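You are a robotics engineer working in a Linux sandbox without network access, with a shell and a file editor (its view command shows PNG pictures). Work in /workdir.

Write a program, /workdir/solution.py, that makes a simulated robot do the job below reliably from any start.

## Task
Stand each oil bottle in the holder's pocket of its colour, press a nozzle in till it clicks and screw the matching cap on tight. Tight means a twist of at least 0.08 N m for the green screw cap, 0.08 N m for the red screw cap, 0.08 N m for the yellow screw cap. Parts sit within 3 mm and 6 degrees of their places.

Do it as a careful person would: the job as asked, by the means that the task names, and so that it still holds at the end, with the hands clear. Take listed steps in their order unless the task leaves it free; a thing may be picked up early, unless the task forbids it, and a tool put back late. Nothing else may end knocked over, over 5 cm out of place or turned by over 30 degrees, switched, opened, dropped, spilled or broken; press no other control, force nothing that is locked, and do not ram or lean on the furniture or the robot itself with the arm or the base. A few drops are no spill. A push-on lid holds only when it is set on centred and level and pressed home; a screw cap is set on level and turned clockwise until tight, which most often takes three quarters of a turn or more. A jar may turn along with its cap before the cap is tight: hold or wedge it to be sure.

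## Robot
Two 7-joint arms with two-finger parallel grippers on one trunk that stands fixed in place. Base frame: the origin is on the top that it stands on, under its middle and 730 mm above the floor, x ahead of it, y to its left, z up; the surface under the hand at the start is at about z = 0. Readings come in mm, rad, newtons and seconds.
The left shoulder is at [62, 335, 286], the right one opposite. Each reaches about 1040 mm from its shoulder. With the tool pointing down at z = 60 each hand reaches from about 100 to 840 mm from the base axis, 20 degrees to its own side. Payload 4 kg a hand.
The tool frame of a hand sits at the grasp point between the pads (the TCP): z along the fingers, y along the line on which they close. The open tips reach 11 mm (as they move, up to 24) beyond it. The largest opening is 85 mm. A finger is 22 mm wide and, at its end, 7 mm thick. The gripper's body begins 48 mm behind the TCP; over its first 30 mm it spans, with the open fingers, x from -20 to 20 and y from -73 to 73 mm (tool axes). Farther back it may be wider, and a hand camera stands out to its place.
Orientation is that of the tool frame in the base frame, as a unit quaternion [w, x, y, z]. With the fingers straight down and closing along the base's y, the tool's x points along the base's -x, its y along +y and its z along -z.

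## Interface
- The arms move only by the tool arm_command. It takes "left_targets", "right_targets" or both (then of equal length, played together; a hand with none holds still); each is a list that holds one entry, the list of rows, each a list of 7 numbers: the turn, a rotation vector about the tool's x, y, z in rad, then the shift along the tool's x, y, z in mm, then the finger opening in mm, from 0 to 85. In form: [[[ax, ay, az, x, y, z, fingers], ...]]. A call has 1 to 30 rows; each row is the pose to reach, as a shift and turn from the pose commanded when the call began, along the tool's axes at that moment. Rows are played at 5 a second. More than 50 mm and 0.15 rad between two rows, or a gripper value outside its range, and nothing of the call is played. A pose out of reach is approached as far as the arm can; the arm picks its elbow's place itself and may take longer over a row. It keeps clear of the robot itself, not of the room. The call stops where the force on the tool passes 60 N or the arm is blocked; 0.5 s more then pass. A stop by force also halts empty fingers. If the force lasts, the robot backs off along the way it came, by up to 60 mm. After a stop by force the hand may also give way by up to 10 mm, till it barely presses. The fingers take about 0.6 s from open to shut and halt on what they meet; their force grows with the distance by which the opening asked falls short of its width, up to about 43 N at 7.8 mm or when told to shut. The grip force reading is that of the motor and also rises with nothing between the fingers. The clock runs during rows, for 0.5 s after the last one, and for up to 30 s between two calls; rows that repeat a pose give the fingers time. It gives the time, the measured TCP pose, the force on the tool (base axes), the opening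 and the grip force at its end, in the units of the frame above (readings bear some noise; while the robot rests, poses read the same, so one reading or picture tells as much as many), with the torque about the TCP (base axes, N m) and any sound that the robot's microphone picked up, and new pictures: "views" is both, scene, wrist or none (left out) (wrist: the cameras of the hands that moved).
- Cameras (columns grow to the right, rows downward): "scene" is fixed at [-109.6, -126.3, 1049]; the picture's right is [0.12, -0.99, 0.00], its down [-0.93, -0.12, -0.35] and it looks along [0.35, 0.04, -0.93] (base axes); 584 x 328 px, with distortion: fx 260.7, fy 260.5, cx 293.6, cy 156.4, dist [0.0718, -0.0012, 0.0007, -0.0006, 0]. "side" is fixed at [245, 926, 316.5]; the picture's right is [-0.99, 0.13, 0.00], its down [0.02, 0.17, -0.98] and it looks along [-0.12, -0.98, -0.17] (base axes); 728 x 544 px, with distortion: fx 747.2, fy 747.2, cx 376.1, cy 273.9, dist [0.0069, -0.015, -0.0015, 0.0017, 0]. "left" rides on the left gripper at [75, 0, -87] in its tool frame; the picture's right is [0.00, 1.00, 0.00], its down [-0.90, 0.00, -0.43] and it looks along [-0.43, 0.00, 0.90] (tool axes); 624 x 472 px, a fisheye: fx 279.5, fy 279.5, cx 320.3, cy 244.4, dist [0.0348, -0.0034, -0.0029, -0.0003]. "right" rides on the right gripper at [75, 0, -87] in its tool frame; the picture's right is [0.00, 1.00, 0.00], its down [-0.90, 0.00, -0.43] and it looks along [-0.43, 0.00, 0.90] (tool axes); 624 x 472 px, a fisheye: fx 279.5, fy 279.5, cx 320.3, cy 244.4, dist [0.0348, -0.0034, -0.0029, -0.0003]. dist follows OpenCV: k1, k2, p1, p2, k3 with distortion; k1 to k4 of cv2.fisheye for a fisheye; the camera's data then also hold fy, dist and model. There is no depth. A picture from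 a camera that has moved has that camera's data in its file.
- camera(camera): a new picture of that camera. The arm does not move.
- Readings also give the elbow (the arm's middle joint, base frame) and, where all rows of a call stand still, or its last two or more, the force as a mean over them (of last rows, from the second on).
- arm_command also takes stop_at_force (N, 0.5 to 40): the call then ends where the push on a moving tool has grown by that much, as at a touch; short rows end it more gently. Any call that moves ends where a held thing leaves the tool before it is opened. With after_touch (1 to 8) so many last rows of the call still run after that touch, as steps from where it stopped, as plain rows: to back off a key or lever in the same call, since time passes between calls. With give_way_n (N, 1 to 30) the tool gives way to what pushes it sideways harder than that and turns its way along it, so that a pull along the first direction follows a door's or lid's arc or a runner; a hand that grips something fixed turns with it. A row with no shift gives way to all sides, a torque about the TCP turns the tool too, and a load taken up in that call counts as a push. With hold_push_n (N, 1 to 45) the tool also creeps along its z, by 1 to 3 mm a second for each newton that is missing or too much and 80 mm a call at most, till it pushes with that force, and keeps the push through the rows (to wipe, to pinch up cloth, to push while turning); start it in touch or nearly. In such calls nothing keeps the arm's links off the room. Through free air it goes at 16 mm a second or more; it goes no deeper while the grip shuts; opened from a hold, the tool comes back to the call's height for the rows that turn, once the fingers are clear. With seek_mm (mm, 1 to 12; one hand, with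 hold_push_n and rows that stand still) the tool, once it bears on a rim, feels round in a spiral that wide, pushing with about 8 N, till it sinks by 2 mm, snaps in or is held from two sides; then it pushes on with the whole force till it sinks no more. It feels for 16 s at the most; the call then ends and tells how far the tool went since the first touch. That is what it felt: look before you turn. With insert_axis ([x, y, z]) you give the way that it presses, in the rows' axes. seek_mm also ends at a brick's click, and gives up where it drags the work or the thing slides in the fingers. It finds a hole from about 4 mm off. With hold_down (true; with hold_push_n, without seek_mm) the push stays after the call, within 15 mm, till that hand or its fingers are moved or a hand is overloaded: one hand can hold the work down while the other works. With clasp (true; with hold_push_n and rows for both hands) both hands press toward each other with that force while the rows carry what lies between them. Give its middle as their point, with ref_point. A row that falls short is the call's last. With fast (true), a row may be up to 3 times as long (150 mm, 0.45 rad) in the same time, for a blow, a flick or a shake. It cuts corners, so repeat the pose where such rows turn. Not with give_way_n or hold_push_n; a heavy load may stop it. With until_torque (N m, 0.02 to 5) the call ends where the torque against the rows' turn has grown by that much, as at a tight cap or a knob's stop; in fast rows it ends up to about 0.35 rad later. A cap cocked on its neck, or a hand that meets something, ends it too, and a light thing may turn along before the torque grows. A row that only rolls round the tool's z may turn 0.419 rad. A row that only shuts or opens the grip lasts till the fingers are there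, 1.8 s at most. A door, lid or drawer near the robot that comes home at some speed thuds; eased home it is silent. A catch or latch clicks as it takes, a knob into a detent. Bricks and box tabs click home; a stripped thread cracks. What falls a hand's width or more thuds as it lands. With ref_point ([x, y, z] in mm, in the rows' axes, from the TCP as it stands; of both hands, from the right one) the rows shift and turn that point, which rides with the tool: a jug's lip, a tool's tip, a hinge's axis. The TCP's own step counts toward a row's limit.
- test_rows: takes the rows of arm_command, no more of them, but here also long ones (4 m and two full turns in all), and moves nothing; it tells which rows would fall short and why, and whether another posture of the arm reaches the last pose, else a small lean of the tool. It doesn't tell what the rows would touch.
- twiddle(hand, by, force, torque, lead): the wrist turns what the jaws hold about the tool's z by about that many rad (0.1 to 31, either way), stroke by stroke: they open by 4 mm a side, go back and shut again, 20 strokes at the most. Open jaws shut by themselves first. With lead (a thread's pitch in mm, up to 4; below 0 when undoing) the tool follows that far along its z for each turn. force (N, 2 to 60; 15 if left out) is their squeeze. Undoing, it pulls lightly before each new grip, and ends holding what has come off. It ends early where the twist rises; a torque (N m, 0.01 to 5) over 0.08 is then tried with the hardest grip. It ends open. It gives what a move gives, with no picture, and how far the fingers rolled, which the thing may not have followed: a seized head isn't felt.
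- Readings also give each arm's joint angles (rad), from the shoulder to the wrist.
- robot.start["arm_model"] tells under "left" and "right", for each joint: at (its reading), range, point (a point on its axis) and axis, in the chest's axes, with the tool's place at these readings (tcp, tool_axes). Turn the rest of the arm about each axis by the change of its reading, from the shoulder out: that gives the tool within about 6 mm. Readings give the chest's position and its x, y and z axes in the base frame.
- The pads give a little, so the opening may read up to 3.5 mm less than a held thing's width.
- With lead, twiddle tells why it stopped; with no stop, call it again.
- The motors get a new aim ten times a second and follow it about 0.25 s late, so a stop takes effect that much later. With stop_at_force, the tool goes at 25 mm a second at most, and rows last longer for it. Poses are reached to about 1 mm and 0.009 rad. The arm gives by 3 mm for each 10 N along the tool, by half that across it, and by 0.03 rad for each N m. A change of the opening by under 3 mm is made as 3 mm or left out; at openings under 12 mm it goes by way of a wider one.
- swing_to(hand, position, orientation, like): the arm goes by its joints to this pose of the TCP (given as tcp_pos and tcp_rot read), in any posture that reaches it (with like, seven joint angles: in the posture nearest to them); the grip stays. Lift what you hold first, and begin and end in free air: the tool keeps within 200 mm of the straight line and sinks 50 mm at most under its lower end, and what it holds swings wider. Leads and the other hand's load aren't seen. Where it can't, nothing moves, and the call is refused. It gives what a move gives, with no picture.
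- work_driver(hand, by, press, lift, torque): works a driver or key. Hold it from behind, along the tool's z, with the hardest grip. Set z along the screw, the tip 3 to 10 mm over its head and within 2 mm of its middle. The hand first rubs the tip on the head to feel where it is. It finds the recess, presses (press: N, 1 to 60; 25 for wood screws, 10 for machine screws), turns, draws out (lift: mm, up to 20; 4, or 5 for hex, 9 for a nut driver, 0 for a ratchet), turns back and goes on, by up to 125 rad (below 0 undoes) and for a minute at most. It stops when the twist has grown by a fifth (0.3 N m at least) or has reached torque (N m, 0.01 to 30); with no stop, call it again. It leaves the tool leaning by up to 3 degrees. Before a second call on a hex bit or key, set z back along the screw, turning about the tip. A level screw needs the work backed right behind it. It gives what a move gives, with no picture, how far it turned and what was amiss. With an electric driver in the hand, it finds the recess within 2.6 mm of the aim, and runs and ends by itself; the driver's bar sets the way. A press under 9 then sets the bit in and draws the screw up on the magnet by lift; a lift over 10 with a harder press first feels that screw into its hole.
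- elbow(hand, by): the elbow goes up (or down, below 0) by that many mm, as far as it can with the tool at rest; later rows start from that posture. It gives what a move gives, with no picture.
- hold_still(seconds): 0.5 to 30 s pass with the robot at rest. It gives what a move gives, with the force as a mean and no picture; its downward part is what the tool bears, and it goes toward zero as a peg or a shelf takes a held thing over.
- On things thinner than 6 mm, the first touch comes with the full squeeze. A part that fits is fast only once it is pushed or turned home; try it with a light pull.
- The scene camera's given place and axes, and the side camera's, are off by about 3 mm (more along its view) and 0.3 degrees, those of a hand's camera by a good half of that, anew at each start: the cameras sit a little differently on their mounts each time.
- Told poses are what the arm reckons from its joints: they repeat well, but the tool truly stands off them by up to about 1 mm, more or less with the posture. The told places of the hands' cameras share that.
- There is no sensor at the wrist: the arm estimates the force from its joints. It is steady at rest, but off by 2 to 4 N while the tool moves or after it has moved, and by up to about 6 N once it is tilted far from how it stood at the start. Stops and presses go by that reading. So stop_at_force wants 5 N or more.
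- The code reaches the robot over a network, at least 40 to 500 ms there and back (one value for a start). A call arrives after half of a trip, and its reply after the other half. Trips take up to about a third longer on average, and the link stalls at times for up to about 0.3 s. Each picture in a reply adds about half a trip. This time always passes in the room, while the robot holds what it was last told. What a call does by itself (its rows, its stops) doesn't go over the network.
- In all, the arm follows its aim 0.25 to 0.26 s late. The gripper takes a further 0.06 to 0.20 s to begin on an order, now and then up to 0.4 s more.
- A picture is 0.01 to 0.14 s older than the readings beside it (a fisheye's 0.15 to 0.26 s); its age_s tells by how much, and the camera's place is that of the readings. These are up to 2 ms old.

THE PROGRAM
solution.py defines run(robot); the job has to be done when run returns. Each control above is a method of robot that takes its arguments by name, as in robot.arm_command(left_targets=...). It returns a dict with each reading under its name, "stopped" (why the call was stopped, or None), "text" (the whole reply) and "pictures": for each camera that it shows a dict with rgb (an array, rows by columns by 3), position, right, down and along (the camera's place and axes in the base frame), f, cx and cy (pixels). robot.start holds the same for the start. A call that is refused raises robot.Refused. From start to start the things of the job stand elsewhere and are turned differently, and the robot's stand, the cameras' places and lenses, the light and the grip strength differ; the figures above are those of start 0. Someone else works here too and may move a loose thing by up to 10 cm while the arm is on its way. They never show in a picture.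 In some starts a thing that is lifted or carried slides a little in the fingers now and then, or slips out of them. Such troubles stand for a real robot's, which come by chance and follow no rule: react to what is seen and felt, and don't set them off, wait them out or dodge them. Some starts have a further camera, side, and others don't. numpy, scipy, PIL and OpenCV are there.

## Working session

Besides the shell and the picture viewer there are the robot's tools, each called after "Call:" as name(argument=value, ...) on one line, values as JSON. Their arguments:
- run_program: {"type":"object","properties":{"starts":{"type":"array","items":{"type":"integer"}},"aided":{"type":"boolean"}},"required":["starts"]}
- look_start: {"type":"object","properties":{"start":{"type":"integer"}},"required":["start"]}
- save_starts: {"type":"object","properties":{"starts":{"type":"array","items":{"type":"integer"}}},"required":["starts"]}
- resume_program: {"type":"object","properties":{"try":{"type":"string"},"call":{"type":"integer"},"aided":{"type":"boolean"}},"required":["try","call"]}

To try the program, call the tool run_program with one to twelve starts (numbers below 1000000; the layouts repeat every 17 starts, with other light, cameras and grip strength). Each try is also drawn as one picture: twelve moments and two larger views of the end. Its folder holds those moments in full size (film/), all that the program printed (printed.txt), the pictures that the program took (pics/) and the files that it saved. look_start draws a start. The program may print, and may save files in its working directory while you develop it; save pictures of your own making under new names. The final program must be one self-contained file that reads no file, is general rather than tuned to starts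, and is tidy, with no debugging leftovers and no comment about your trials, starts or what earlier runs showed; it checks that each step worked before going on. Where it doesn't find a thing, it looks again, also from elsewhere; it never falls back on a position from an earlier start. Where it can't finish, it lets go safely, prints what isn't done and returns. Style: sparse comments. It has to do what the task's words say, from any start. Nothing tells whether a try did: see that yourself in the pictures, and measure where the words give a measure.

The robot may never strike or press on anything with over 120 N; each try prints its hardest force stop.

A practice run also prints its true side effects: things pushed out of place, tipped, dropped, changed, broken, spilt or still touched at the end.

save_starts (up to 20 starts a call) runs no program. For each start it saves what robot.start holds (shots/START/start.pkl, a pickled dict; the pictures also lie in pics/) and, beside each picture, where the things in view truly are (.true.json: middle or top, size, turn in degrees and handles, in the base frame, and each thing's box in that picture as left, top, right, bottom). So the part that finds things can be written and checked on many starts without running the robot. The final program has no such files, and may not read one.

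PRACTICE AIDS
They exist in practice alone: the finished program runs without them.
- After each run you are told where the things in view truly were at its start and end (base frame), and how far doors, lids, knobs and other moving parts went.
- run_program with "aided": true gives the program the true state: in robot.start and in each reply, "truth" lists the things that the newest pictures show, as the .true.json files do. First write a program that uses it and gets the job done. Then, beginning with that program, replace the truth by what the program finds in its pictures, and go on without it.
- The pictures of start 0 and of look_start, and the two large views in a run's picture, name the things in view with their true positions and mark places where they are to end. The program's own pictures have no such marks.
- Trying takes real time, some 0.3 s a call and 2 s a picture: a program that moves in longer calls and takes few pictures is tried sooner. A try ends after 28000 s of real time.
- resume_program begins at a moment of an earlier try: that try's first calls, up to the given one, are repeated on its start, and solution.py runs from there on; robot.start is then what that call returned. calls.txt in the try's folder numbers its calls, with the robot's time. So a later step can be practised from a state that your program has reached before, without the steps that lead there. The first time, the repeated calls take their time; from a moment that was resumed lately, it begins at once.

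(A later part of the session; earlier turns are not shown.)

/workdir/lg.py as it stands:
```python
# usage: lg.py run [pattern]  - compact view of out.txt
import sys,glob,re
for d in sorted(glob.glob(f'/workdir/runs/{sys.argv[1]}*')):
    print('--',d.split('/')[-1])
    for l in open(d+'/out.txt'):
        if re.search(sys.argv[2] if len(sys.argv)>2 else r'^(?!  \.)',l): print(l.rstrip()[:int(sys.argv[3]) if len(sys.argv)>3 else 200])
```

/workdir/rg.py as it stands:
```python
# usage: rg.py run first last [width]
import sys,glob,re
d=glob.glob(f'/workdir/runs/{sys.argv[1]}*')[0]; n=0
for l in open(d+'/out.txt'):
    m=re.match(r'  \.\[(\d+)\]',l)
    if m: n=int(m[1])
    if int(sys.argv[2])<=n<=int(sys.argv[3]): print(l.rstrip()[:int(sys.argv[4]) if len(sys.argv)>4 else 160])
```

```bash
cd /workdir && python3 rg.py 018_start41 28 72 175 | grep -v swing_to; python3 lg.py 018_start58 '' 330 | grep -m1 -B12 "hand was stopped with"
```

```text
  .[28] t74.4 arm_command right {'stop_at_force': 8} p[337.9, 366.3, 88.9] tilt10 F[-1.3, -0.1, 0.4] w46.1/0.2
  .[29] t76.0 arm_command right  p[337.7, 366.4, 89.2] tilt10 F[-0.5, 0.0, 0.7] w28.1/19.6
  # width 28.1 28.0
  # hand green bottle fit [ -2.5  -0.  -10.7] -9.0 0.61 1.0 TRUE [-0.2  0.8 -0.2] tilt 0 (expected 0)
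  .[32] t79.4 arm_command right  p[344.2, 354.0, 159.5] tilt10 F[-1.2, -0.4, -2.3] w28.1/18.4
  # hand green bottle - TRUE [-4.7  0.6 20.7] tilt 0 (expected 0)
  .[33] t81.8 arm_command right  p[260.9, 259.8, 145.7] tilt10 F[0.2, 2.0, -2.0] w28.1/17.7
  # hand green bottle - TRUE [-4.3  0.2 20.9] tilt 1 (expected 0)
  # hand green bottle fit [-1.4  0.  15.5] 11.8 0.5 1.0 TRUE [-4.2 -0.2 20.4] tilt 1 (expected 0)
  .[36] t85.7 arm_command right {'stop_at_force': 6} p[260.8, 260.4, 119.0] tilt10 F[-0.5, 2.3, 1.4] w28.1/19.1 stopped in row 9 (right hand): the force on the tool changed by
  .[37] t86.9 arm_command right {'stop_at_force': 6} p[260.9, 260.1, 119.0] tilt10 F[-1.8, 2.6, 2.1] w28.1/18.8 stopped in row 3 (right hand): the force on the tool changed by
  # lower 21.7
  .[38] t88.3 arm_command right  p[260.9, 260.1, 119.0] tilt10 F[-1.4, 2.1, 2.0] w28.1/48.4
  .[39] t105.6 arm_command right {'hold_push_n': 12, 'seek_mm': 4, 'insert_axis': [-0.17187670297343532, 0.003183716649218224, 0.9851133249140824]} p[262.8, 260.7, 119.1] tilt
  .[40] t106.8 arm_command right {'stop_at_force': 6} p[262.5, 260.6, 119.0] tilt11 F[-1.1, 0.7, 1.7] w28.1/48.4 stopped in row 3 (right hand): the force on the tool changed b
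  # lower 21.7
  .[41] t108.0 arm_command right  p[262.6, 260.8, 119.0] tilt11 F[-0.8, 0.7, 1.4] w28.1/48.2
  .[42] t125.2 arm_command right {'hold_push_n': 12, 'seek_mm': 4, 'insert_axis': [-0.18179617453377067, 0.017277718924964144, 0.9831844340476699]} p[258.7, 262.6, 118.4] tilt
  .[43] t126.3 arm_command right {'stop_at_force': 6} p[258.8, 262.4, 118.4] tilt11 F[2.2, 0.2, 1.7] w28.1/49.0 stopped in row 2 (right hand): the force on the tool changed by
  # lower 21.1
  .[44] t127.5 arm_command right  p[258.7, 262.4, 118.4] tilt11 F[2.2, 0.3, 1.3] w28.1/48.4
  .[45] t144.8 arm_command right {'hold_push_n': 12, 'seek_mm': 4, 'insert_axis': [-0.18877425878371956, 0.0013415226281829756, 0.9820195922371893]} p[258.1, 261.8, 118.4] til
  .[46] t146.0 arm_command right  p[257.5, 260.2, 138.8] tilt11 F[2.9, 1.0, -1.9] w28.1/48.7
  .[47] t150.2 arm_command right  p[335.3, 365.4, 110.3] tilt11 F[-2.5, -3.2, 12.5] w28.1/48.4
  .[48] t151.4 arm_command right {'stop_at_force': 6} p[334.9, 365.8, 110.5] tilt10 F[0.4, 0.2, 2.3] w28.1/48.4 stopped in row 3 (right hand): the force on the tool changed by
  # lower 21.2
  .[49] t152.9 arm_command right  p[334.4, 365.1, 109.8] tilt10 F[-0.2, 0.0, 1.4] w40.0/0.1
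  .[50] t154.5 arm_command right  p[340.9, 353.5, 178.9] tilt10 F[0.5, 0.8, -0.9] w40.0/0.1
the green bottle won't go in; trying again
  .[53] t162.4 arm_command right  p[340.4, 354.0, 178.7] tilt11 F[-0.7, 0.1, 0.7] w85.1/0.0
  # ===== red bottle right to white holder tilts 0 0
  .[60] t174.5 arm_command right  p[347.5, 215.7, 157.2] tilt0 F[0.4, 1.1, 0.6] w46.4/0.0
  # close red bottle 0.82 1.0 [0.1 0.1 0. ] [-0.3  0.6  0. ]
  .[63] t177.7 arm_command right  p[347.3, 215.8, 157.5] tilt0 F[-0.9, 1.1, 0.3] w46.4/0.2
  .[64] t181.1 arm_command right {'stop_at_force': 8} p[348.2, 216.4, 87.0] tilt0 F[-0.4, 1.6, 1.3] w46.4/0.1
  .[65] t182.6 arm_command right  p[348.2, 216.4, 87.4] tilt0 F[-0.4, 2.2, 0.8] w28.1/19.9
  # width 28.1 28.0
  # hand red bottle fit [-1.6 -0.  -3.6] -4.5 0.7 1.0 TRUE [-0.7  0.8 -0.4] tilt 0 (expected 0)
  .[68] t185.8 arm_command right  p[348.4, 215.3, 157.3] tilt0 F[-0.6, 0.5, -2.6] w25.2/0.1 stopped in row 6 (right hand): the held thing left the tool; the comma
the red bottle slipped out of the right hand; trying again
  .[70] t190.5 arm_command right  p[348.4, 214.9, 204.4] tilt0 F[0.4, 0.9, -0.2] w25.2/0.0
  # doubt red cap 0.0 0.83 0.0
  # lost red cap
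  # doubt yellow cap 0.0 0.76 0.0
  # lost yellow cap
  # close white nozzle 0.87 1.0 [-0.3 -0.4  0. ] [-0.5 -0.9  0. ]
  .[418] t1150.0 arm_command left  p[118.6, -5.9, 61.0] tilt50 F[-2.3, -1.5, -1.6] w36.4/0.0
  .[419] t1153.2 arm_command left {'stop_at_force': 8} p[76.1, -7.6, 25.2] tilt50 F[-1.8, -2.3, -1.1] w36.4/0.1
  .[420] t1155.2 arm_command left  p[76.5, -7.7, 25.2] tilt50 F[-1.8, -2.5, -1.3] w17.6/16.3
  # width 17.6 18.0
  # hand white nozzle fit [-0.6  0.  -7.7] 7.1 0.44 1.0 TRUE [ 0.4  0.3 -0.4] tilt 90 (expected 90)
  .[423] t1158.4 arm_command left  p[76.8, -7.7, 33.1] tilt50 F[-2.7, -1.7, -1.9] w17.6/16.8  {'left hand out of reach, approached as far as the arm can': "row 2 (row 2: the arm would meet the robot's body; short by 8.0 mm and 0.0 rad)"}
  .[424] t1159.4 arm_command left  p[76.8, -7.7, 33.0] tilt50 F[-2.7, -1.8, -1.8] w17.6/16.5  {'left hand out of reach, approached as far as the arm can': "row 1 (row 1: the arm would meet the robot's body; short by 7.0 mm and 0.0 rad)"}
  .[425] t1160.8 arm_command left {'stop_at_force': 6} p[76.4, -7.8, 25.1] tilt50 F[-0.7, 0.0, 0.7] w17.6/17.0
  # lower -0.2
  .[426] t1162.5 arm_command left  p[76.3, -7.8, 24.2] tilt50 F[-2.2, -1.5, -1.7] w30.0/0.0
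  .[427] t1164.3 arm_command left  p[119.1, -5.9, 60.1] tilt50 F[-2.6, -2.0, -2.9] w30.0/0.0
the left hand was stopped with the white nozzle; trying again
```

```bash
cd /workdir && wc -l src/*.py && cat src/a_geometry.py && cat src/c_arm.py
```

```text
  221 src/a_geometry.py
  175 src/c_arm.py
  162 src/d_body.py
  318 src/e_vision.py
  181 src/f_scene.py
  307 src/g_plan.py
  170 src/h_eyes.py
  429 src/i_job.py
 1963 total
"""Stands three oil bottles in their holder, presses a nozzle into each and screws the caps on.

Lengths are in mm and angles in rad. Poses are 4x4 matrices in the base frame.
"""
import copy
import itertools
from collections import namedtuple

import cv2
import numpy as np
from scipy.ndimage import gaussian_filter1d, map_coordinates, maximum_filter
from scipy.sparse.csgraph import dijkstra
from scipy.spatial.transform import Rotation

X, Y, Z = np.eye(3)
DEG = np.pi / 180
HANDS = ("left", "right")
COLOURS = ("green", "red", "yellow")


class Trouble(Exception):
    """A step did not work; the job may go on after a fresh look."""


class Changed(Trouble):
    """Things are no longer where a plan took them to be."""


# ---------------------------------------------------------------- geometry

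def unit(v):
    return v / np.maximum(np.linalg.norm(v, axis=-1, keepdims=True), 1e-9)


def length(v):
    return np.linalg.norm(v, axis=-1)


def turn(vector):
    return Rotation.from_rotvec(vector).as_matrix()


def turn_vector(R):
    return Rotation.from_matrix(R).as_rotvec()


def pose(position=(0, 0, 0), R=np.eye(3)):
    T = np.eye(4)
    T[:3, :3], T[:3, 3] = R, position
    return T


def frame(y, z):
    """Rotation whose z is as given and whose y is as near to the given one as can be."""
    z = unit(z)
    x = unit(np.cross(y, z))
    return np.stack([x, np.cross(z, x), z], -1)


def heading(angle):
    return np.array([np.cos(angle), np.sin(angle), 0.0])


def moved(T, shift):
    return pose(T[:3, 3] + shift, T[:3, :3])


def apply(T, points):
    return np.asarray(points, float) @ np.swapaxes(T[..., :3, :3], -1, -2) + (
        T[:3, 3] if T.ndim == 2 else T[:, None, :3, 3])


def inverse(T):
    return np.linalg.inv(T)


def apart(A, B):
    """Distance and angle between two poses."""
    return length(A[:3, 3] - B[:3, 3]), length(turn_vector(A[:3, :3].T @ B[:3, :3]))


def between(A, B, step=25.0, angle=0.1):
    """Evenly spaced poses from just after A up to B."""
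    shift, spin = B[:3, 3] - A[:3, 3], turn_vector(A[:3, :3].T @ B[:3, :3])
    n = int(max(length(shift) / step, length(spin) / angle)) + 1
    share = np.arange(1, n + 1)[:, None] / n
    poses = np.tile(np.eye(4), (n, 1, 1))
    poses[:, :3, :3], poses[:, :3, 3] = A[:3, :3] @ turn(share * spin), A[:3, 3] + share * shift
    return poses


def through(corners, step=25.0, angle=0.1):
    return np.concatenate([between(a, b, step, angle) for a, b in zip(corners, corners[1:])])


def ring(z, hx, hy=None, r=None, cx=0.0, cy=0.0, n=7):
    """Outline of a rounded rectangle at height z; a circle if only hx is given."""
    hy, r = (hx, hx) if hy is None else (hy, r)
    a = np.concatenate([(k + np.linspace(0, 1, n)) * np.pi / 2 for k in range(4)])
    sx, sy = np.repeat([1, -1, -1, 1], n), np.repeat([1, 1, -1, -1], n)
    points = np.stack([cx + sx * (hx - r) + r * np.cos(a), cy + sy * (hy - r) + r * np.sin(a), 0 * a + z], 1)
    return points[length(points - np.roll(points, 1, 0)) > 1e-6]


class Solid(namedtuple("Solid", "T half r")):
    """A box with its four upright edges rounded, which may also be a cylinder."""

    def distance(self, points):
        q = np.abs((points - self.T[:3, 3]) @ self.T[:3, :3]) - (np.array(self.half) - (self.r, self.r, 0))
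        x, y, z = q[..., 0], q[..., 1], q[..., 2]
        side = np.hypot(np.maximum(x, 0), np.maximum(y, 0)) + np.minimum(np.maximum(x, y), 0) - self.r
        return np.hypot(np.maximum(side, 0), np.maximum(z, 0)) + np.minimum(np.maximum(side, z), 0)

    def grown(self, by):
        return Solid(self.T, np.array(self.half) + by, self.r + by)

    def corners(self):
        return apply(self.T, np.vstack([ring(s * self.half[2], *self.half[:2], self.r, n=4) for s in (-1, 1)]))


def rod(a, b, r):
    a, b = np.array(a, float), np.array(b, float)
    return Solid(pose((a + b) / 2, frame(np.array([0.3, 0.8, 0.52]), b - a)), (r, r, length(b - a) / 2), r)


def clearance(points, radii, solids, reach=60.0):
    """Least gap between each set of balls and the solids; gaps above reach count as reach."""
    flat = points.reshape(-1, 3)
    radii = np.broadcast_to(radii, points.shape[:-1]).ravel()
    gaps = np.full(len(flat), reach)
    squares = np.einsum("ij,ij->i", flat, flat)
    for solid in solids:
        centre = solid.T[:3, 3]
        near = np.flatnonzero(squares - 2 * flat @ centre + centre @ centre
                              < (radii + reach + length(solid.half)) ** 2)
        if len(near):
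            gaps[near] = np.minimum(gaps[near], solid.distance(flat[near]) - radii[near])
    return gaps.reshape(points.shape[:-1]).min(-1)


# ---------------------------------------------------------------- the things

BOTTLE_HEIGHT, CAP_HEIGHT, NOZZLE_HEIGHT, PLUG_LENGTH = 118.0, 38.5, 27.0, 8.0
HOLDER_HEIGHT, POCKET_PITCH, POCKET_FLOOR = 41.0, 85.0, 8.0
# Height of a part's foot over the foot of its bottle.
NOZZLE_HOME, CAP_LOOSE, CAP_TIGHT = 111.0, 109.0, 103.0

# Each shape is a list of convex pieces; its origin is the middle of its foot.
SHAPES = {
    "bottle": [np.vstack([ring(0, 22.4, 13.4, 7.5), ring(86, 22.4, 13.4, 7.5), ring(94, 20, 13, 8.5), ring(103, 11.5)]),
               np.vstack([ring(103, 9.7), ring(BOTTLE_HEIGHT, 9.7)])],
    "cap": [np.vstack([ring(0, 14.1), ring(37.5, 14.1), ring(CAP_HEIGHT, 13.2)])],
    "nozzle": [np.vstack([ring(0, 5.1), ring(1.2, 6.3), ring(PLUG_LENGTH, 6.3)]),
               np.vstack([ring(PLUG_LENGTH, 9), ring(18, 9)]),
               np.vstack([ring(18, 4.7), ring(NOZZLE_HEIGHT, 2.6)])],
    "holder": [np.vstack([ring(0, 130, 35, 0), ring(HOLDER_HEIGHT, 130, 35, 0)])],
    "stand": [np.vstack([ring(0, 65, 20, 0), ring(14, 65, 20, 0)])],
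    "carton": [np.vstack([ring(0, 180, 140, 0), ring(200, 180, 140, 0)])],
    "leaflet": [np.vstack([ring(0, 210, 1, 0, cy=-95), ring(265, 210, 1, 0, cy=64)])],
}


def bounding_solid(piece):
    low, high = piece.min(0), piece.max(0)
    half = (high - low) / 2
    return Solid(pose((low + high) / 2), half, half[0] if length(piece[:, :2]).max() < half[0] + 0.1 else 0.0)


SOLIDS = {kind: [bounding_solid(piece) for piece in pieces] for kind, pieces in SHAPES.items()}
SOLIDS["bottle"][0] = SOLIDS["bottle"][0]._replace(r=6.0).grown(0.6)
SOLIDS["holder"].append(Solid(pose((0, 0, 3)), (152, 11, 3), 0.0))
SOLIDS["leaflet"] = [Solid(pose((0, -15.5, 132.5), turn(-31 * DEG * X)), (210, 3, 156), 0.0),
                     Solid(pose((0, 0, 2)), (210, 97, 2), 0.0),
                     Solid(pose((0, 48, 85)), (150, 40, 85), 0.0)]


class Thing:
    def __init__(self, kind, colour):
        self.kind, self.colour = kind, colour
        self.T, self.last, self.absent, self.failures = None, None, False, 0
        self.lose()

    def lose(self):
        self.last = self.last if self.T is None else self.T
        self.T, self.seat, self.done = None, None, False
        self.views, self.evidence, self.doubts, self.looks = [], 0.0, 0, 0

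    def __str__(self):
        return f"{self.colour} {self.kind}"

    @property
    def axis(self):
        return self.T[:3, 2]

    @property
    def centre(self):
        return self.T[:3, 3] + self.axis * height(self.kind) / 2

    @property
    def upright(self):
        return self.axis[2] > 0.96

    def solids(self, T=None):
        T = self.T if T is None else T
        return [solid._replace(T=T @ solid.T) for solid in SOLIDS[self.kind]]


def height(kind):
    return SHAPES[kind][-1][:, 2].max()


def standing(xy, yaw=0.0, z=0.0):
    return pose((xy[0], xy[1], z), turn(yaw * Z))


def resting(kind, centre, R, level=0.0):
    """Pose of a thing that is turned by R and rests on a level with its middle over centre."""
    T = pose(np.append(centre[:2], 0) - R[:, 2] * height(kind) / 2, R)
    return moved(T, Z * (level - apply(T, np.vstack(SHAPES[kind]))[:, 2].min()))


# ---------------------------------------------------------------- the robot's shape

OPEN = 85.0
CAMERA_IN_TOOL = pose((75, 0, -87), frame(np.array([-0.9, 0, -0.43]), np.array([-0.43, 0, 0.9])))
MAST = [rod((0, 0, 0), (0, 0, 80), 46), Solid(pose((-19, 0, 89)), (91, 25, 11), 8.0),
        rod((0, 0, 90), (-240, 0, 930), 21), Solid(pose((-150, 0, 900)), (150, 130, 120), 0.0)]


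def tip_reach(opening):
    """How far the fingertips stand out beyond the TCP."""
    return np.sqrt(57.0 ** 2 - (opening / 2 - 6) ** 2) - 32.65


def finger_joints(opening):
    """Knuckles of the finger on the +y side as (y, z): inner link, outer link, each from palm to finger."""
    half, tip = opening / 2, tip_reach(opening)
    swing = 0.8 * (1 - opening / OPEN) - 0.117
    return np.array([(13.2, -77), (half + 7.7, tip - 44.5),
                     (30.6 + 31.7 * np.cos(swing), -83.3 + 31.7 * np.sin(swing)), (half + 25.5, tip - 51)])


def hand_balls(opening):
    """The hand as balls (x, y, z, radius) in the tool frame."""
    half, tip = opening / 2, tip_reach(opening)
    a, b, c, d = finger_joints(opening)
    finger = [(x, half + y, tip - z, 1) for x in (-10, -3.3, 3.3, 10) for y in (1, 6.5) for z in (1, 9, 18, 28)]
    finger += [(x, half + 10, tip - z, 3) for x in (-5, 5) for z in (11, 20, 30)]
    finger += [(x, *p, 7) for x in (-13, 13) for p in np.linspace(a, b, 5)]
    finger += [(x, *p, 7.5) for x in (-8, 8) for p in [*np.linspace(c, d, 5), (b + d) / 2]]
    finger += [(0, 22, -86, 20), (-45, 5, -95, 14), (-45, 5, -109, 14), (60, 10, -152, 17), (60, 30, -152, 17)]
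    body = [(27 * np.cos(t), 27 * np.sin(t), -114, 12) for t in np.arange(8) * np.pi / 4]
    body += [(0, 0, -96, 30), (81, 0, -99, 21), (54, 0, -113, 8), (0, 0, -309, 56)]
    body += [(0, 0, z, 41) for z in (-145, -175, -205, -235, -265)]
    finger = np.array(finger, float)
    balls = np.vstack([finger, finger * (1, -1, 1, 1), body])
    balls[:, 3] += np.clip(-balls[:, 2] / 25, 0, 6)
    return balls


def finger_solids(tool, opening):
    """What of a hand can hide things from its own camera."""
    half, tip = opening / 2, tip_reach(opening)
    a, b, c, d = finger_joints(opening)
    solids = [Solid(tool @ pose((0, 0, -92)), (34, 45, 29), 0.0)]
    for side in (1, -1):
        solids.append(Solid(tool @ pose((0, side * (half + 4.2), tip - 19)), (11.6, 4, 19.8), 0.0))
        solids.append(Solid(tool @ pose((0, side * (half + 11), tip - 27)), (8, 4, 20), 0.0))
        for p, q, wide in ((a, b, 20.5), (c, d, 15), (b, d, 15)):
            p, q = np.array([0, side * p[0], p[1]]), np.array([0, side * q[0], q[1]])
            solids.append(Solid(tool @ pose((p + q) / 2, frame(X, q - p)), (7, wide, length(q - p) / 2 + 7), 0.0))
    return solids


def thing_balls(kind, T):
    """A part at T as balls."""
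    balls = {"nozzle": [(0, 0, 6, 7), (0, 0, 13, 10), (0, 0, 23, 4.5)],
             "cap": [(*p, 5) for z in (4, 19, 35) for p in ring(z, 10, n=3)],
             "bottle": [(*p, 5) for z in range(4, 95, 12) for p in ring(z, 18.5, 9.5, 2, n=2)] + [(0, 0, 110, 12)]}
    balls = np.array(balls[kind], float)
    return np.c_[apply(T, balls[:, :3]), balls[:, 3]]


def hand_clearance(poses, balls, solids, floor=0.0):
    """Gap between balls that ride with the tool and the solids; the gap to the table counts floor more."""
    points = apply(poses, balls[:, :3])
    table = (points[..., 2] - balls[:, 3]).min(-1) + floor
    return np.minimum(clearance(points, balls[:, 3], solids, 40.0), table)


def euler_zyz(R):
    """Euler angles with the first within a quarter turn of zero, and their twin."""
    a = np.stack([np.arctan2(R[..., 1, 2], R[..., 0, 2]), np.arccos(np.clip(R[..., 2, 2], -1, 1)),
                  np.arctan2(R[..., 2, 1], -R[..., 2, 0])], -1)
    return a, np.stack([wrap(a[..., 0] + np.pi), -a[..., 1], wrap(a[..., 2] + np.pi)], -1)


def wrap(angle):
    return (angle + np.pi) % (2 * np.pi) - np.pi


class Arm:
    """Kinematics of one arm."""

    def __init__(self, hand, start):
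        model = start["arm_model"][hand]
        chest = pose(start["chest position"], np.array(start["chest axes"]).T)
        self.hand, self.side = hand, 1 if hand == "left" else -1
        self.at, self.limits = np.array(model["at"]), np.array(model["range"])
        self.points = apply(chest, model["point"])
        self.axes = unit(np.array(model["axis"]) @ chest[:3, :3].T)
        _, y, z = np.array(model["tool_axes"])
        self.tool = chest @ pose(model["tcp"], frame(y, z))
        tool, points, axes = (a[0] for a in self.forward(np.zeros((1, 7))))
        self.signs = np.sign(axes.sum(1))
        self.tool_at_zero = tool[:3, :3]
        self.shoulder = np.append(points[0, :2], points[1, 2])
        self.upper, self.fore, self.wrist = np.diff([points[1, 2], points[3, 2], points[5, 2], tool[2, 3]])
        self.column = [rod(self.shoulder * (1, 1, 0), self.shoulder - 60 * Z, 47),
                       rod(self.shoulder - 75 * Z, self.shoulder + 60 * Z, 68),
                       Solid(pose(self.shoulder * (1, 1, 0) + (-40, 0, 45)), (14, 28, 45), 0.0)]

    def forward(self, q):
        """Tool poses, joint points and joint axes for rows of joint angles."""
        R, shift, points, axes = np.tile(np.eye(3), (len(q), 1, 1)), np.zeros((len(q), 3)), [], []
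        for point, axis, angle in zip(self.points, self.axes, (q - self.at).T):
            points.append(R @ point + shift)
            axes.append(R @ axis)
            K = np.cross(np.eye(3), axis)
            R = R @ (np.eye(3) + np.sin(angle)[:, None, None] * K + (1 - np.cos(angle))[:, None, None] * (K @ K))
            shift = points[-1] - R @ point
        tool = np.tile(np.eye(4), (len(q), 1, 1))
        tool[:, :3, :3], tool[:, :3, 3] = R @ self.tool[:3, :3], R @ self.tool[:3, 3] + shift
        return tool, np.stack(points, 1), np.stack(axes, 1)

    def solve(self, poses, swivel):
        """Approximate joint angles with the elbow swivelled away from straight up; NaN where out of reach."""
        reach = poses[:, :3, 3] - self.wrist * poses[:, :3, 2] - self.shoulder
        span = length(reach)
        along = reach / span[:, None]
        with np.errstate(invalid="ignore"):
            lift = np.arccos((self.upper ** 2 + span ** 2 - self.fore ** 2) / (2 * self.upper * span))[:, None]
        across = unit(np.cross(Z, along))
        out = np.cos(swivel) * np.cross(along, across) + np.sin(swivel) * across
        upper = np.cos(lift) * along + np.sin(lift) * out
        fore = (reach - self.upper * upper) / self.fore
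        hinge = unit(np.cross(upper, fore)) * self.signs[3]
        a, b = euler_zyz(frame(hinge, upper))
        shoulder = np.where(np.abs(a[:, 2:]) < np.abs(b[:, 2:]), a, b)
        a, b = euler_zyz(np.swapaxes(frame(hinge, fore), 1, 2) @ poses[:, :3, :3] @ self.tool_at_zero.T)
        wrist = np.where(np.abs(a[:, :1]) < np.abs(b[:, :1]) + 1.2 * np.sign(a[:, 1:2] * self.signs[5]), a, b)
        bend = np.arccos(np.clip((upper * fore).sum(1), -1, 1)) * self.signs[3]
        return np.c_[shoulder, bend, wrist] * self.signs

    def slack(self, q):
        """Distance of the nearest joint from its end; negative where q is not a posture."""
        return np.nan_to_num(np.minimum(q - self.limits[:, 0], self.limits[:, 1] - q).min(-1), nan=-1.0)

    def follow(self, q, poses):
        """Postures in which the arm goes through the poses with the least joint motion, or None."""
        postures = []
        for goal in poses:
            for _ in range(8):
                tool, points, axes = (a[0] for a in self.forward(q[None]))
                error = np.r_[(goal[:3, 3] - tool[:3, 3]) / 300, turn_vector(goal[:3, :3] @ tool[:3, :3].T)]
                if length(error) < 0.004:
                    break
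                J = np.c_[np.cross(axes, tool[:3, 3] - points) / 300, axes].T
                q = q + J.T @ np.linalg.solve(J @ J.T + 1e-3 * np.eye(6), error)
            else:
                return None
            if self.slack(q) < 0.03 or q[3] < 0.3:
                return None
            postures.append(q)
        return np.array(postures)

    def link_solids(self, q, opening):
        tool, points, _ = (a[0] for a in self.forward(q[None]))
        hand = Solid(tool @ pose((15, 0, -72)), (85, max(48, opening / 2 + 32), 97), 30.0)
        return [rod(points[1], points[3], 52), rod(points[3], points[5], 50), hand,
                rod(points[3] - 55 * Z, points[3] + 55 * Z, 62),
                rod(points[5] - 50 * tool[:3, 2], points[6], 50)]

    def link_clearance(self, q, solids):
        """Gap between the arm's two long links and the solids, the table, or its own hand."""
        tool, points, _ = self.forward(q)
        shoulder, elbow, wrist = points[:, 1], points[:, 3], points[:, 5]
        upper = np.linspace(shoulder, elbow, 8, axis=1)[:, 2:]
        links = np.concatenate([upper, np.linspace(elbow, wrist, 7, axis=1)[:, 1:]], 1)
        radii = np.array([48, 48, 48, 48, 52, 62, 52, 48, 44, 44, 48, 54])
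        gap = np.minimum(clearance(links, radii, solids), (links[..., 2] - radii).min(1))
        hand = apply(tool, [(0, 0, -220), (0, 0, -140), (0, 0, -50), (70, 0, -110), (60, 0, -150)])
        own = length(hand[:, :, None] - upper[:, None]) - np.array([42, 55, 60, 28, 45])[:, None] - 50
        return np.minimum(gap, own.min((1, 2)))
```

```bash
cd /workdir && cat src/i_job.py
```

```text
# ---------------------------------------------------------------- the job

TWIST, PITCH = 0.2, 3.0
PATIENCE = 10


class Job:
    def __init__(self, robot):
        self.body, self.scene = Body(robot), Scene()
        self.planner = Planner(self.body, self.scene)
        self.scout = Scout(self.body, self.scene, self.planner)

    def lower(self, hand, end, beyond=5.0):
        """Goes down until the hand meets something; tells how far above the end that was."""
        body = self.body
        for _ in range(4):
            before = body.tool(hand)[2, 3]
            arrived = body.go(hand, moved(end, -beyond * Z), step=4, stop_at_force=6)
            left = body.tool(hand)[2, 3] - end[2, 3]
            if arrived or left < 7 or before - body.tool(hand)[2, 3] < 2.5:
                break
        dbg("lower", round(left, 1))  #DBG
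        return left

    def feel(self, hand):
        """Feels round for the opening that the held part should go into."""
        body = self.body
        body.play(hand, [body.aim[hand]] * 10, hold_push_n=12, seek_mm=4, insert_axis=(-body.aim[hand][2, :3]).tolist())

    def push(self, hand, limit):
        """Pushes down, harder and harder, until something clicks; tells how far the hand sank."""
        body = self.body
        start, rest = body.tool(hand), body.force(hand)[2]
        for _ in range(12):
            if self.clicked() or body.force(hand)[2] - rest > limit:
                break
            if not body.play(hand, [moved(body.aim[hand], -2.2 * Z)] * 3):
                break
        sunk = start[2, 3] - body.tool(hand)[2, 3]
        body.go(hand, pose(body.tool(hand)[:3, 3], start[:3, :3]))
        dbg("push", round(sunk, 1), self.clicked())  #DBG
        return sunk

    def clicked(self):
        return "snap" in self.body.sounds or "click" in self.body.sounds

    def holds(self, hand):
        return self.body.width(hand) > max(self.body.opening[hand] + 0.7, 5)

    def keep_hold(self, hand):
        """Makes sure that the part is still between the fingers."""
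        thing = self.scene.held
        if not self.holds(hand):
            thing.T, self.scene.held = self.body.tool(hand), None
            thing.lose()
            self.body.call("hold_still", seconds=3.0)
            raise Changed(f"the {thing} slipped out of the {hand} hand")

    def let_go(self, plan, T):
        body, hand = self.body, plan.pick.hand
        body.jaws(hand, plan.pick.grip.width + 12)
        plan.thing.T, plan.thing.views, plan.thing.looks, self.scene.held = T, [], 0, None
        body.go(hand, back(body.aim[hand], STANDOFF[plan.thing.kind]), step=15)

    def reach(self, plan):
        """Brings the open fingers round a part, looking twice on the way; gives the hand's pose there."""
        body, scene, scout = self.body, self.scene, self.scout
        thing, pick = plan.thing, plan.pick
        hand, standoff, planned = pick.hand, STANDOFF[thing.kind], thing.T
        places = {part: part.centre for part in scene.parts if part.T is not None}

        def corrected():
            for part, place in places.items():
                if part.T is None or length(part.centre - place) > 8 or part is thing and apart(part.T, planned)[1] > 0.3:
                    raise Changed(f"the {part} is not as it was")
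            return thing.T @ inverse(planned) @ pick.grip.tool

        scout.travel(hand, pick.q)
        scout.look(hand)
        tool = corrected()
        body.opening[hand] = pick.opening
        path = through([body.aim[hand], pick.high, back(tool, standoff)], 30)
        if not body.can_follow(hand, np.concatenate([path, through([path[-1], tool, path[-1]]), plan.path])):
            raise Trouble(f"the {hand} arm can't make that move")
        if not body.play(hand, path):
            raise Trouble(f"the {hand} hand was stopped on its way")
        view = scout.look(hand)
        corrected()
        close = scene.fit([view], thing, thing.T, 3, True)
        dbg("close", thing, round(close.score, 2), round(close.seen, 2), (close.T - thing.T)[:3, 3].round(1), (close.T - planned)[:3, 3].round(1))  #DBG
        if close.score > SURE and close.seen > 0.4:
            ray = unit(thing.centre - view.eye)
            unsure = (apply(close.T, Z * height(thing.kind) / 2) - thing.centre) @ ray
            thing.T = moved(close.T, -unsure * ray * (1, 1, 0))
        tool = corrected()
        body.must_go(hand, back(tool, standoff))
        for _ in range(2):
            if body.go(hand, tool, step=5, stop_at_force=8) or apart(body.tool(hand), tool)[0] < 2.5:
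                return tool
        body.go(hand, back(tool, standoff), step=15)
        thing.lose()
        raise Trouble(f"the {hand} hand did not get to the {thing}")

    def take(self, plan):
        """Grips a part, no harder than it takes to carry it; gives the hand's pose."""
        body, thing, pick = self.body, plan.thing, plan.pick
        hand, width = pick.hand, pick.grip.width
        try:
            tool = self.reach(plan)
            least = width - 3 if plan.target else min(0.6 * width, 16)
            for opening in np.arange(width - 3, least - 3.6, -3.5):
                body.jaws(hand, opening)
                if body.width(hand) > opening + 1.8:
                    break
            dbg("width", body.width(hand), width)  #DBG
            if not self.holds(hand) or plan.target and abs(body.width(hand) - width) > 3.5:
                body.jaws(hand, pick.opening)
                body.go(hand, back(tool, STANDOFF[thing.kind]), step=15)
                thing.lose()
                raise Trouble(f"the {hand} hand missed the {thing}")
        except Trouble as trouble:
            if not isinstance(trouble, Changed):
                self.planner.failed.append(pick)
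            raise
        self.scene.held = thing
        return tool

    def in_hand(self, hand, thing, held):
        """Measures how a part sits in the fingers, starting from how it should."""
        view = self.scout.picture(hand)
        model, axes = model_of(thing.kind, "any" if thing.kind == "nozzle" else thing.colour), view.tool[:3, :3].T
        f = fit([view], model, view.tool @ held, self.scene.solids(thing), axes[::2], axes[1:2], 6)
        dbg_hand(self, view, thing, held, f)  #DBG
        return f._replace(T=inverse(view.tool) @ f.T)

    def put_back(self, plan, tool):
        """Takes a part back the way it came and leaves it where it lay."""
        body, hand = self.body, plan.pick.hand
        trail = [moved(tool, 15 * Z), back(tool, STANDOFF[plan.thing.kind]), *plan.path]
        nearest = min(range(len(trail)), key=lambda k: np.dot(apart(trail[k], body.aim[hand]), (1, 200)))
        body.go(hand, *trail[nearest::-1], step=20)
        self.keep_hold(hand)
        self.lower(hand, tool, 1.0)
        self.let_go(plan, plan.thing.T)
        self.scout.look(hand)

    def move(self, plan):
        """Carries out a plan; a part that doesn't go in is put back."""
        body, thing, hand = self.body, plan.thing, plan.pick.hand
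        dbg("=====", thing, hand, "to", plan.target, "tilts", *(round(np.arccos(-T[2, 2].clip(-1, 1)) / DEG) for T in (plan.pick.grip.tool, plan.path[-1])))  #DBG
        tool = self.take(plan)
        held = inverse(plan.pick.grip.tool) @ plan.pick.grip.T
        try:
            self.in_hand(hand, thing, held)  #DBG
            for poses in (through([tool, moved(tool, 15 * Z), back(plan.pick.grip.tool, STANDOFF[thing.kind])], 15), plan.path):
                arrived = body.play(hand, poses)
                self.keep_hold(hand)
                if not arrived:
                    raise Trouble(f"the {hand} hand was stopped with the {thing}")
                dbg_slide(self, hand, thing, held)  #DBG
            self.in_hand(hand, thing, held)  #DBG
            end = plan.goal @ inverse(held)
            body.sounds = ""
            place = {"bottle": self.stand, "nozzle": self.plug, "cap": self.set_on}[thing.kind]
            (place if plan.target else self.set_down)(plan, end)
        except Trouble:
            if self.scene.held:
                self.keep_hold(hand)
                if apart(body.aim[hand], plan.goal @ inverse(held))[0] < plan.hover + 10:
                    body.go(hand, moved(body.aim[hand], Z * max(plan.path[-1][2, 3] - body.aim[hand][2, 3], 1)), step=10)
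                self.put_back(plan, tool)
            raise

    def set_down(self, plan, end):
        self.lower(plan.pick.hand, end, 2.0)
        self.keep_hold(plan.pick.hand)
        self.let_go(plan, plan.goal)
        self.scout.look(plan.pick.hand)

    def insert(self, plan, end, slack):
        """Lowers a part into or over its seat, and feels for the way where it catches on an edge."""
        hand = plan.pick.hand
        for _ in range(3):
            left = self.lower(hand, end)
            self.keep_hold(hand)
            if left < slack:
                return
            if plan.thing.kind == "cap" and left > 25:
                plan.thing.T, plan.thing.evidence = plan.thing.T @ pose(Z * CAP_HEIGHT, turn(np.pi * Y)), 1.0
                raise Trouble(f"the {plan.thing} is upside down")
            self.body.jaws(hand, 0)
            self.feel(hand)
            end = pose(np.append(self.body.aim[hand][:2, 3], end[2, 3]), end[:3, :3])
        raise Trouble(f"the {plan.thing} won't go in")

    def stand(self, plan, end):
        bottle, hand = plan.thing, plan.pick.hand
        self.insert(plan, end, 12)
        self.let_go(plan, plan.goal)
        bottle.seat = plan.target
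        self.scout.look(hand)

    def plug(self, plan, end):
        body, nozzle, hand = self.body, plan.thing, plan.pick.hand
        self.insert(plan, end, 11)
        body.jaws(hand, 0)
        if self.push(hand, 16) < 1.5 and not self.clicked():
            self.feel(hand)
        self.keep_hold(hand)
        self.push(hand, 40)
        if not self.clicked() and body.tool(hand)[2, 3] - end[2, 3] > 4:
            raise Trouble(f"the {nozzle} won't go in")
        self.let_go(plan, plan.goal)
        nozzle.seat, nozzle.done, plan.target.views = plan.target, self.clicked(), []
        self.scout.look(hand)

    def set_on(self, plan, end):
        self.insert(plan, end, 5)
        self.let_go(plan, plan.goal)
        plan.thing.seat, plan.target.views = plan.target, []
        self.scout.look(plan.pick.hand)

    def hover(self, bottle, level, opening):
        """Brings a hand straight over a bottle; gives the hand and its pose at that level."""
        body = self.body
        hand, q = self.planner.from_above(bottle, level, opening)
        self.scout.travel(hand, q)
        if body.opening[hand] < 40:
            body.jaws(hand, 45)
        self.scout.look(hand)
        body.jaws(hand, opening)
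        return hand, pose(np.append(bottle.centre[:2], level), body.aim[hand][:3, :3])

    def confirm(self, bottle):
        """Makes sure that a bottle stands in its pocket."""
        for _ in range(2):
            if not bottle.views:
                self.scout.visit(apply(bottle.T, [BOTTLE_HEIGHT * Z]), np.ones(1), without=bottle)
        if not bottle.views or length(bottle.T[:3, 3] - self.scene.pocket(bottle.colour)[:3, 3]) > 7:
            bottle.lose()
            raise Trouble(f"the {bottle} is not in its pocket")
        bottle.done = True

    def press(self, nozzle):
        """Presses a nozzle home with the tips of the shut fingers."""
        body, bottle = self.body, nozzle.seat
        hand, end = self.hover(bottle, bottle.T[2, 3] + NOZZLE_HOME + NOZZLE_HEIGHT + tip_reach(0), 0)
        body.sounds = ""
        body.must_go(hand, moved(end, 20 * Z))
        left = self.lower(hand, end, 7.0)
        if left > -4:
            left -= self.push(hand, 46)
        body.go(hand, moved(end, 30 * Z), step=10)
        bottle.views = []
        if left < -4:
            nozzle.lose()
            raise Trouble(f"the nozzle is not on the {bottle}")
        if not self.clicked() and (left > 1.5 or nozzle.failures < 3):
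            raise Trouble(f"the nozzle on the {bottle} did not click")
        nozzle.done = True

    def twiddle(self, hand, by):
        """Turns the cap under the hand; tells how far, and whether the twist asked for was reached."""
        body = self.body
        reply = body.call("twiddle", hand=hand, by=by, force=20, torque=TWIST, lead=PITCH * np.sign(by))
        body.aim[hand], body.opening[hand] = body.tool(hand), body.width(hand)
        return abs(reply["fingers rolled"]), "torque asked" in (reply["stopped"] or "")

    def screw(self, cap):
        """Turns a cap until it is tight, then feels whether it has gone all the way down."""
        body, bottle = self.body, cap.seat
        hand, grip = self.hover(bottle, bottle.T[2, 3] + CAP_LOOSE + CAP_HEIGHT, 44)
        body.must_go(hand, moved(grip, 32 * Z))
        if self.lower(hand, grip, 0.0) > 4:
            raise Trouble(f"the fingers don't pass the {cap}")
        body.jaws(hand, 0)
        width = body.width(hand)
        body.jaws(hand, 38)
        if abs(width - 28) > 4:
            cap.lose()
            raise Trouble(f"the {cap} is not on its bottle")
        tight = False
        for by in (14, 3, 3, 3):
            rolled, stopped = self.twiddle(hand, by)
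            tight = stopped and rolled < 0.8
            if tight:
                break
        touch = pose(np.append(grip[:2, 3], bottle.T[2, 3] + CAP_TIGHT + CAP_HEIGHT + tip_reach(0)), body.aim[hand][:3, :3])
        body.must_go(hand, moved(touch, 16 * Z), step=15)
        body.jaws(hand, 0)
        proud = self.lower(hand, touch)
        body.go(hand, moved(touch, 25 * Z), step=10)
        if not tight or abs(proud) > 2.5:
            raise Trouble(f"the {cap} is not yet tight")
        cap.T, cap.done = bottle.T @ pose(CAP_TIGHT * Z), True

    def look_again(self):
        """Finds whatever has gone missing."""
        scene, scout = self.scene, self.scout
        scout.rise(self.planner.last_hand or HANDS[0])
        views = [scout.look(self.planner.last_hand or HANDS[0])]
        scene.find(views)
        if scene.missing():
            scout.park()
            scout.search(views + [scout.picture("scene")])
        for thing in scene.missing():
            thing.absent = True

    def choose(self, parts):
        """A plan that takes one of the parts home or, failing that, makes this easier."""
        planner, scene = self.planner, self.scene
        for part in parts:
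            plan = planner.home(part, planner.target(part))
            if plan:
                return plan
        for part in parts:
            plan = planner.aside(part, lambda thing: planner.home(thing, planner.target(thing)))
            if plan:
                return plan
        for part in parts:
            near = [other for other in scene.parts if other is not part and other.T is not None and not other.seat]
            for other in sorted(near, key=lambda other: length(other.centre - part.centre))[:3]:
                plan = planner.aside(other, lambda _: planner.picks(part, False)) if length(other.centre - part.centre) < 130 else None
                if plan:
                    return plan

    def clear_holder(self):
        """Moves away parts that would be out of reach once the bottles stand in the holder."""
        scene, planner = self.scene, self.planner
        future = [s for bottle in scene.bottles for s in bottle.solids(scene.pocket(bottle.colour))]
        future += [s for cap in scene.caps for s in cap.solids(scene.pocket(cap.colour) @ pose(CAP_TIGHT * Z))]

        def handy(part):
            scene.expected = future
            try:
                return any(planner.approach(part, pick)[0] for pick in planner.picks(part, False)[:6] if pick.cost < 9)
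            finally:
                scene.expected = []

        for part in scene.nozzles + scene.caps:
            if part.T is not None and part.failures < 3 and clearance(part.centre[None, None], 0, future, 150)[0] < 110:
                if not handy(part):
                    plan = planner.aside(part, handy)
                    if plan:
                        self.part = part
                        self.move(plan)
                        return True
        return False

    def advance(self):
        """Does the next thing that needs doing; tells whether there was one."""
        scene, planner = self.scene, self.planner
        if scene.missing():
            self.look_again()
        if not any(bottle.seat for bottle in scene.bottles):
            for part in scene.nozzles + scene.caps:
                self.scout.inspect(part)
            if scene.missing() or self.clear_holder():
                return True
        for group, finish in ((scene.bottles, self.confirm), (scene.nozzles, self.press), (scene.caps, self.screw)):
            parts = [p for p in group if not p.done and p.T is not None and p.failures < PATIENCE]
            parts = sorted((p for p in parts if p.seat or planner.target(p)), key=lambda p: (not p.seat, p.failures))
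            if not parts:
                continue
            self.part = parts[0]
            if parts[0].seat:
                finish(parts[0])
                return True
            for part in parts:
                self.scout.inspect(part)
            if not scene.missing():
                plan = self.choose(parts)
                if plan is None:
                    parts[0].lose()
                    parts[0].failures += 2
                    planner.failed.clear()
                    raise Trouble(f"no way to take the {parts[0]}")
                self.part = plan.thing
                self.move(plan)
            return True
        return False

    def work(self):
        scene = self.scene
        self.scout.survey()
        for thing in scene.missing():
            thing.absent = True
        if scene.pockets is None:
            raise Trouble("the holder and its labels were not found")
        searches = 2
        for _ in range(150):
            self.part = None
            try:
                if self.advance():
                    continue
                if not searches or not any(part.absent for part in scene.parts):
                    return
                searches -= 1
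                for part in scene.parts:
                    part.absent = False
            except Trouble as trouble:
                print(f"{trouble}; trying again")
                if self.part:
                    self.part.failures += 0.25 if isinstance(trouble, Changed) else 1

    def unfinished(self):
        scene = self.scene
        for bottle in scene.bottles:
            done = {part.kind for part in scene.riders(bottle) + [bottle] if part.done}
            for kind, step in (("bottle", "is not in its pocket"), ("nozzle", "has no nozzle clicked in"),
                               ("cap", "has no cap screwed tight")):
                if kind not in done:
                    yield f"the {bottle} {step}"


def run(robot):
    job = Job(robot)
    dbg_begin(job)  #DBG
    for step in (job.work, job.scout.park):
        try:
            step()
        except Trouble as trouble:
            print(trouble)
        except Exception: dbg_crash()  #DBG
    left = list(job.unfinished())
    print("Not done: " + "; ".join(left) if left else "All three bottles are in place, plugged and capped.")
    dbg_end(job)  #DBG
```

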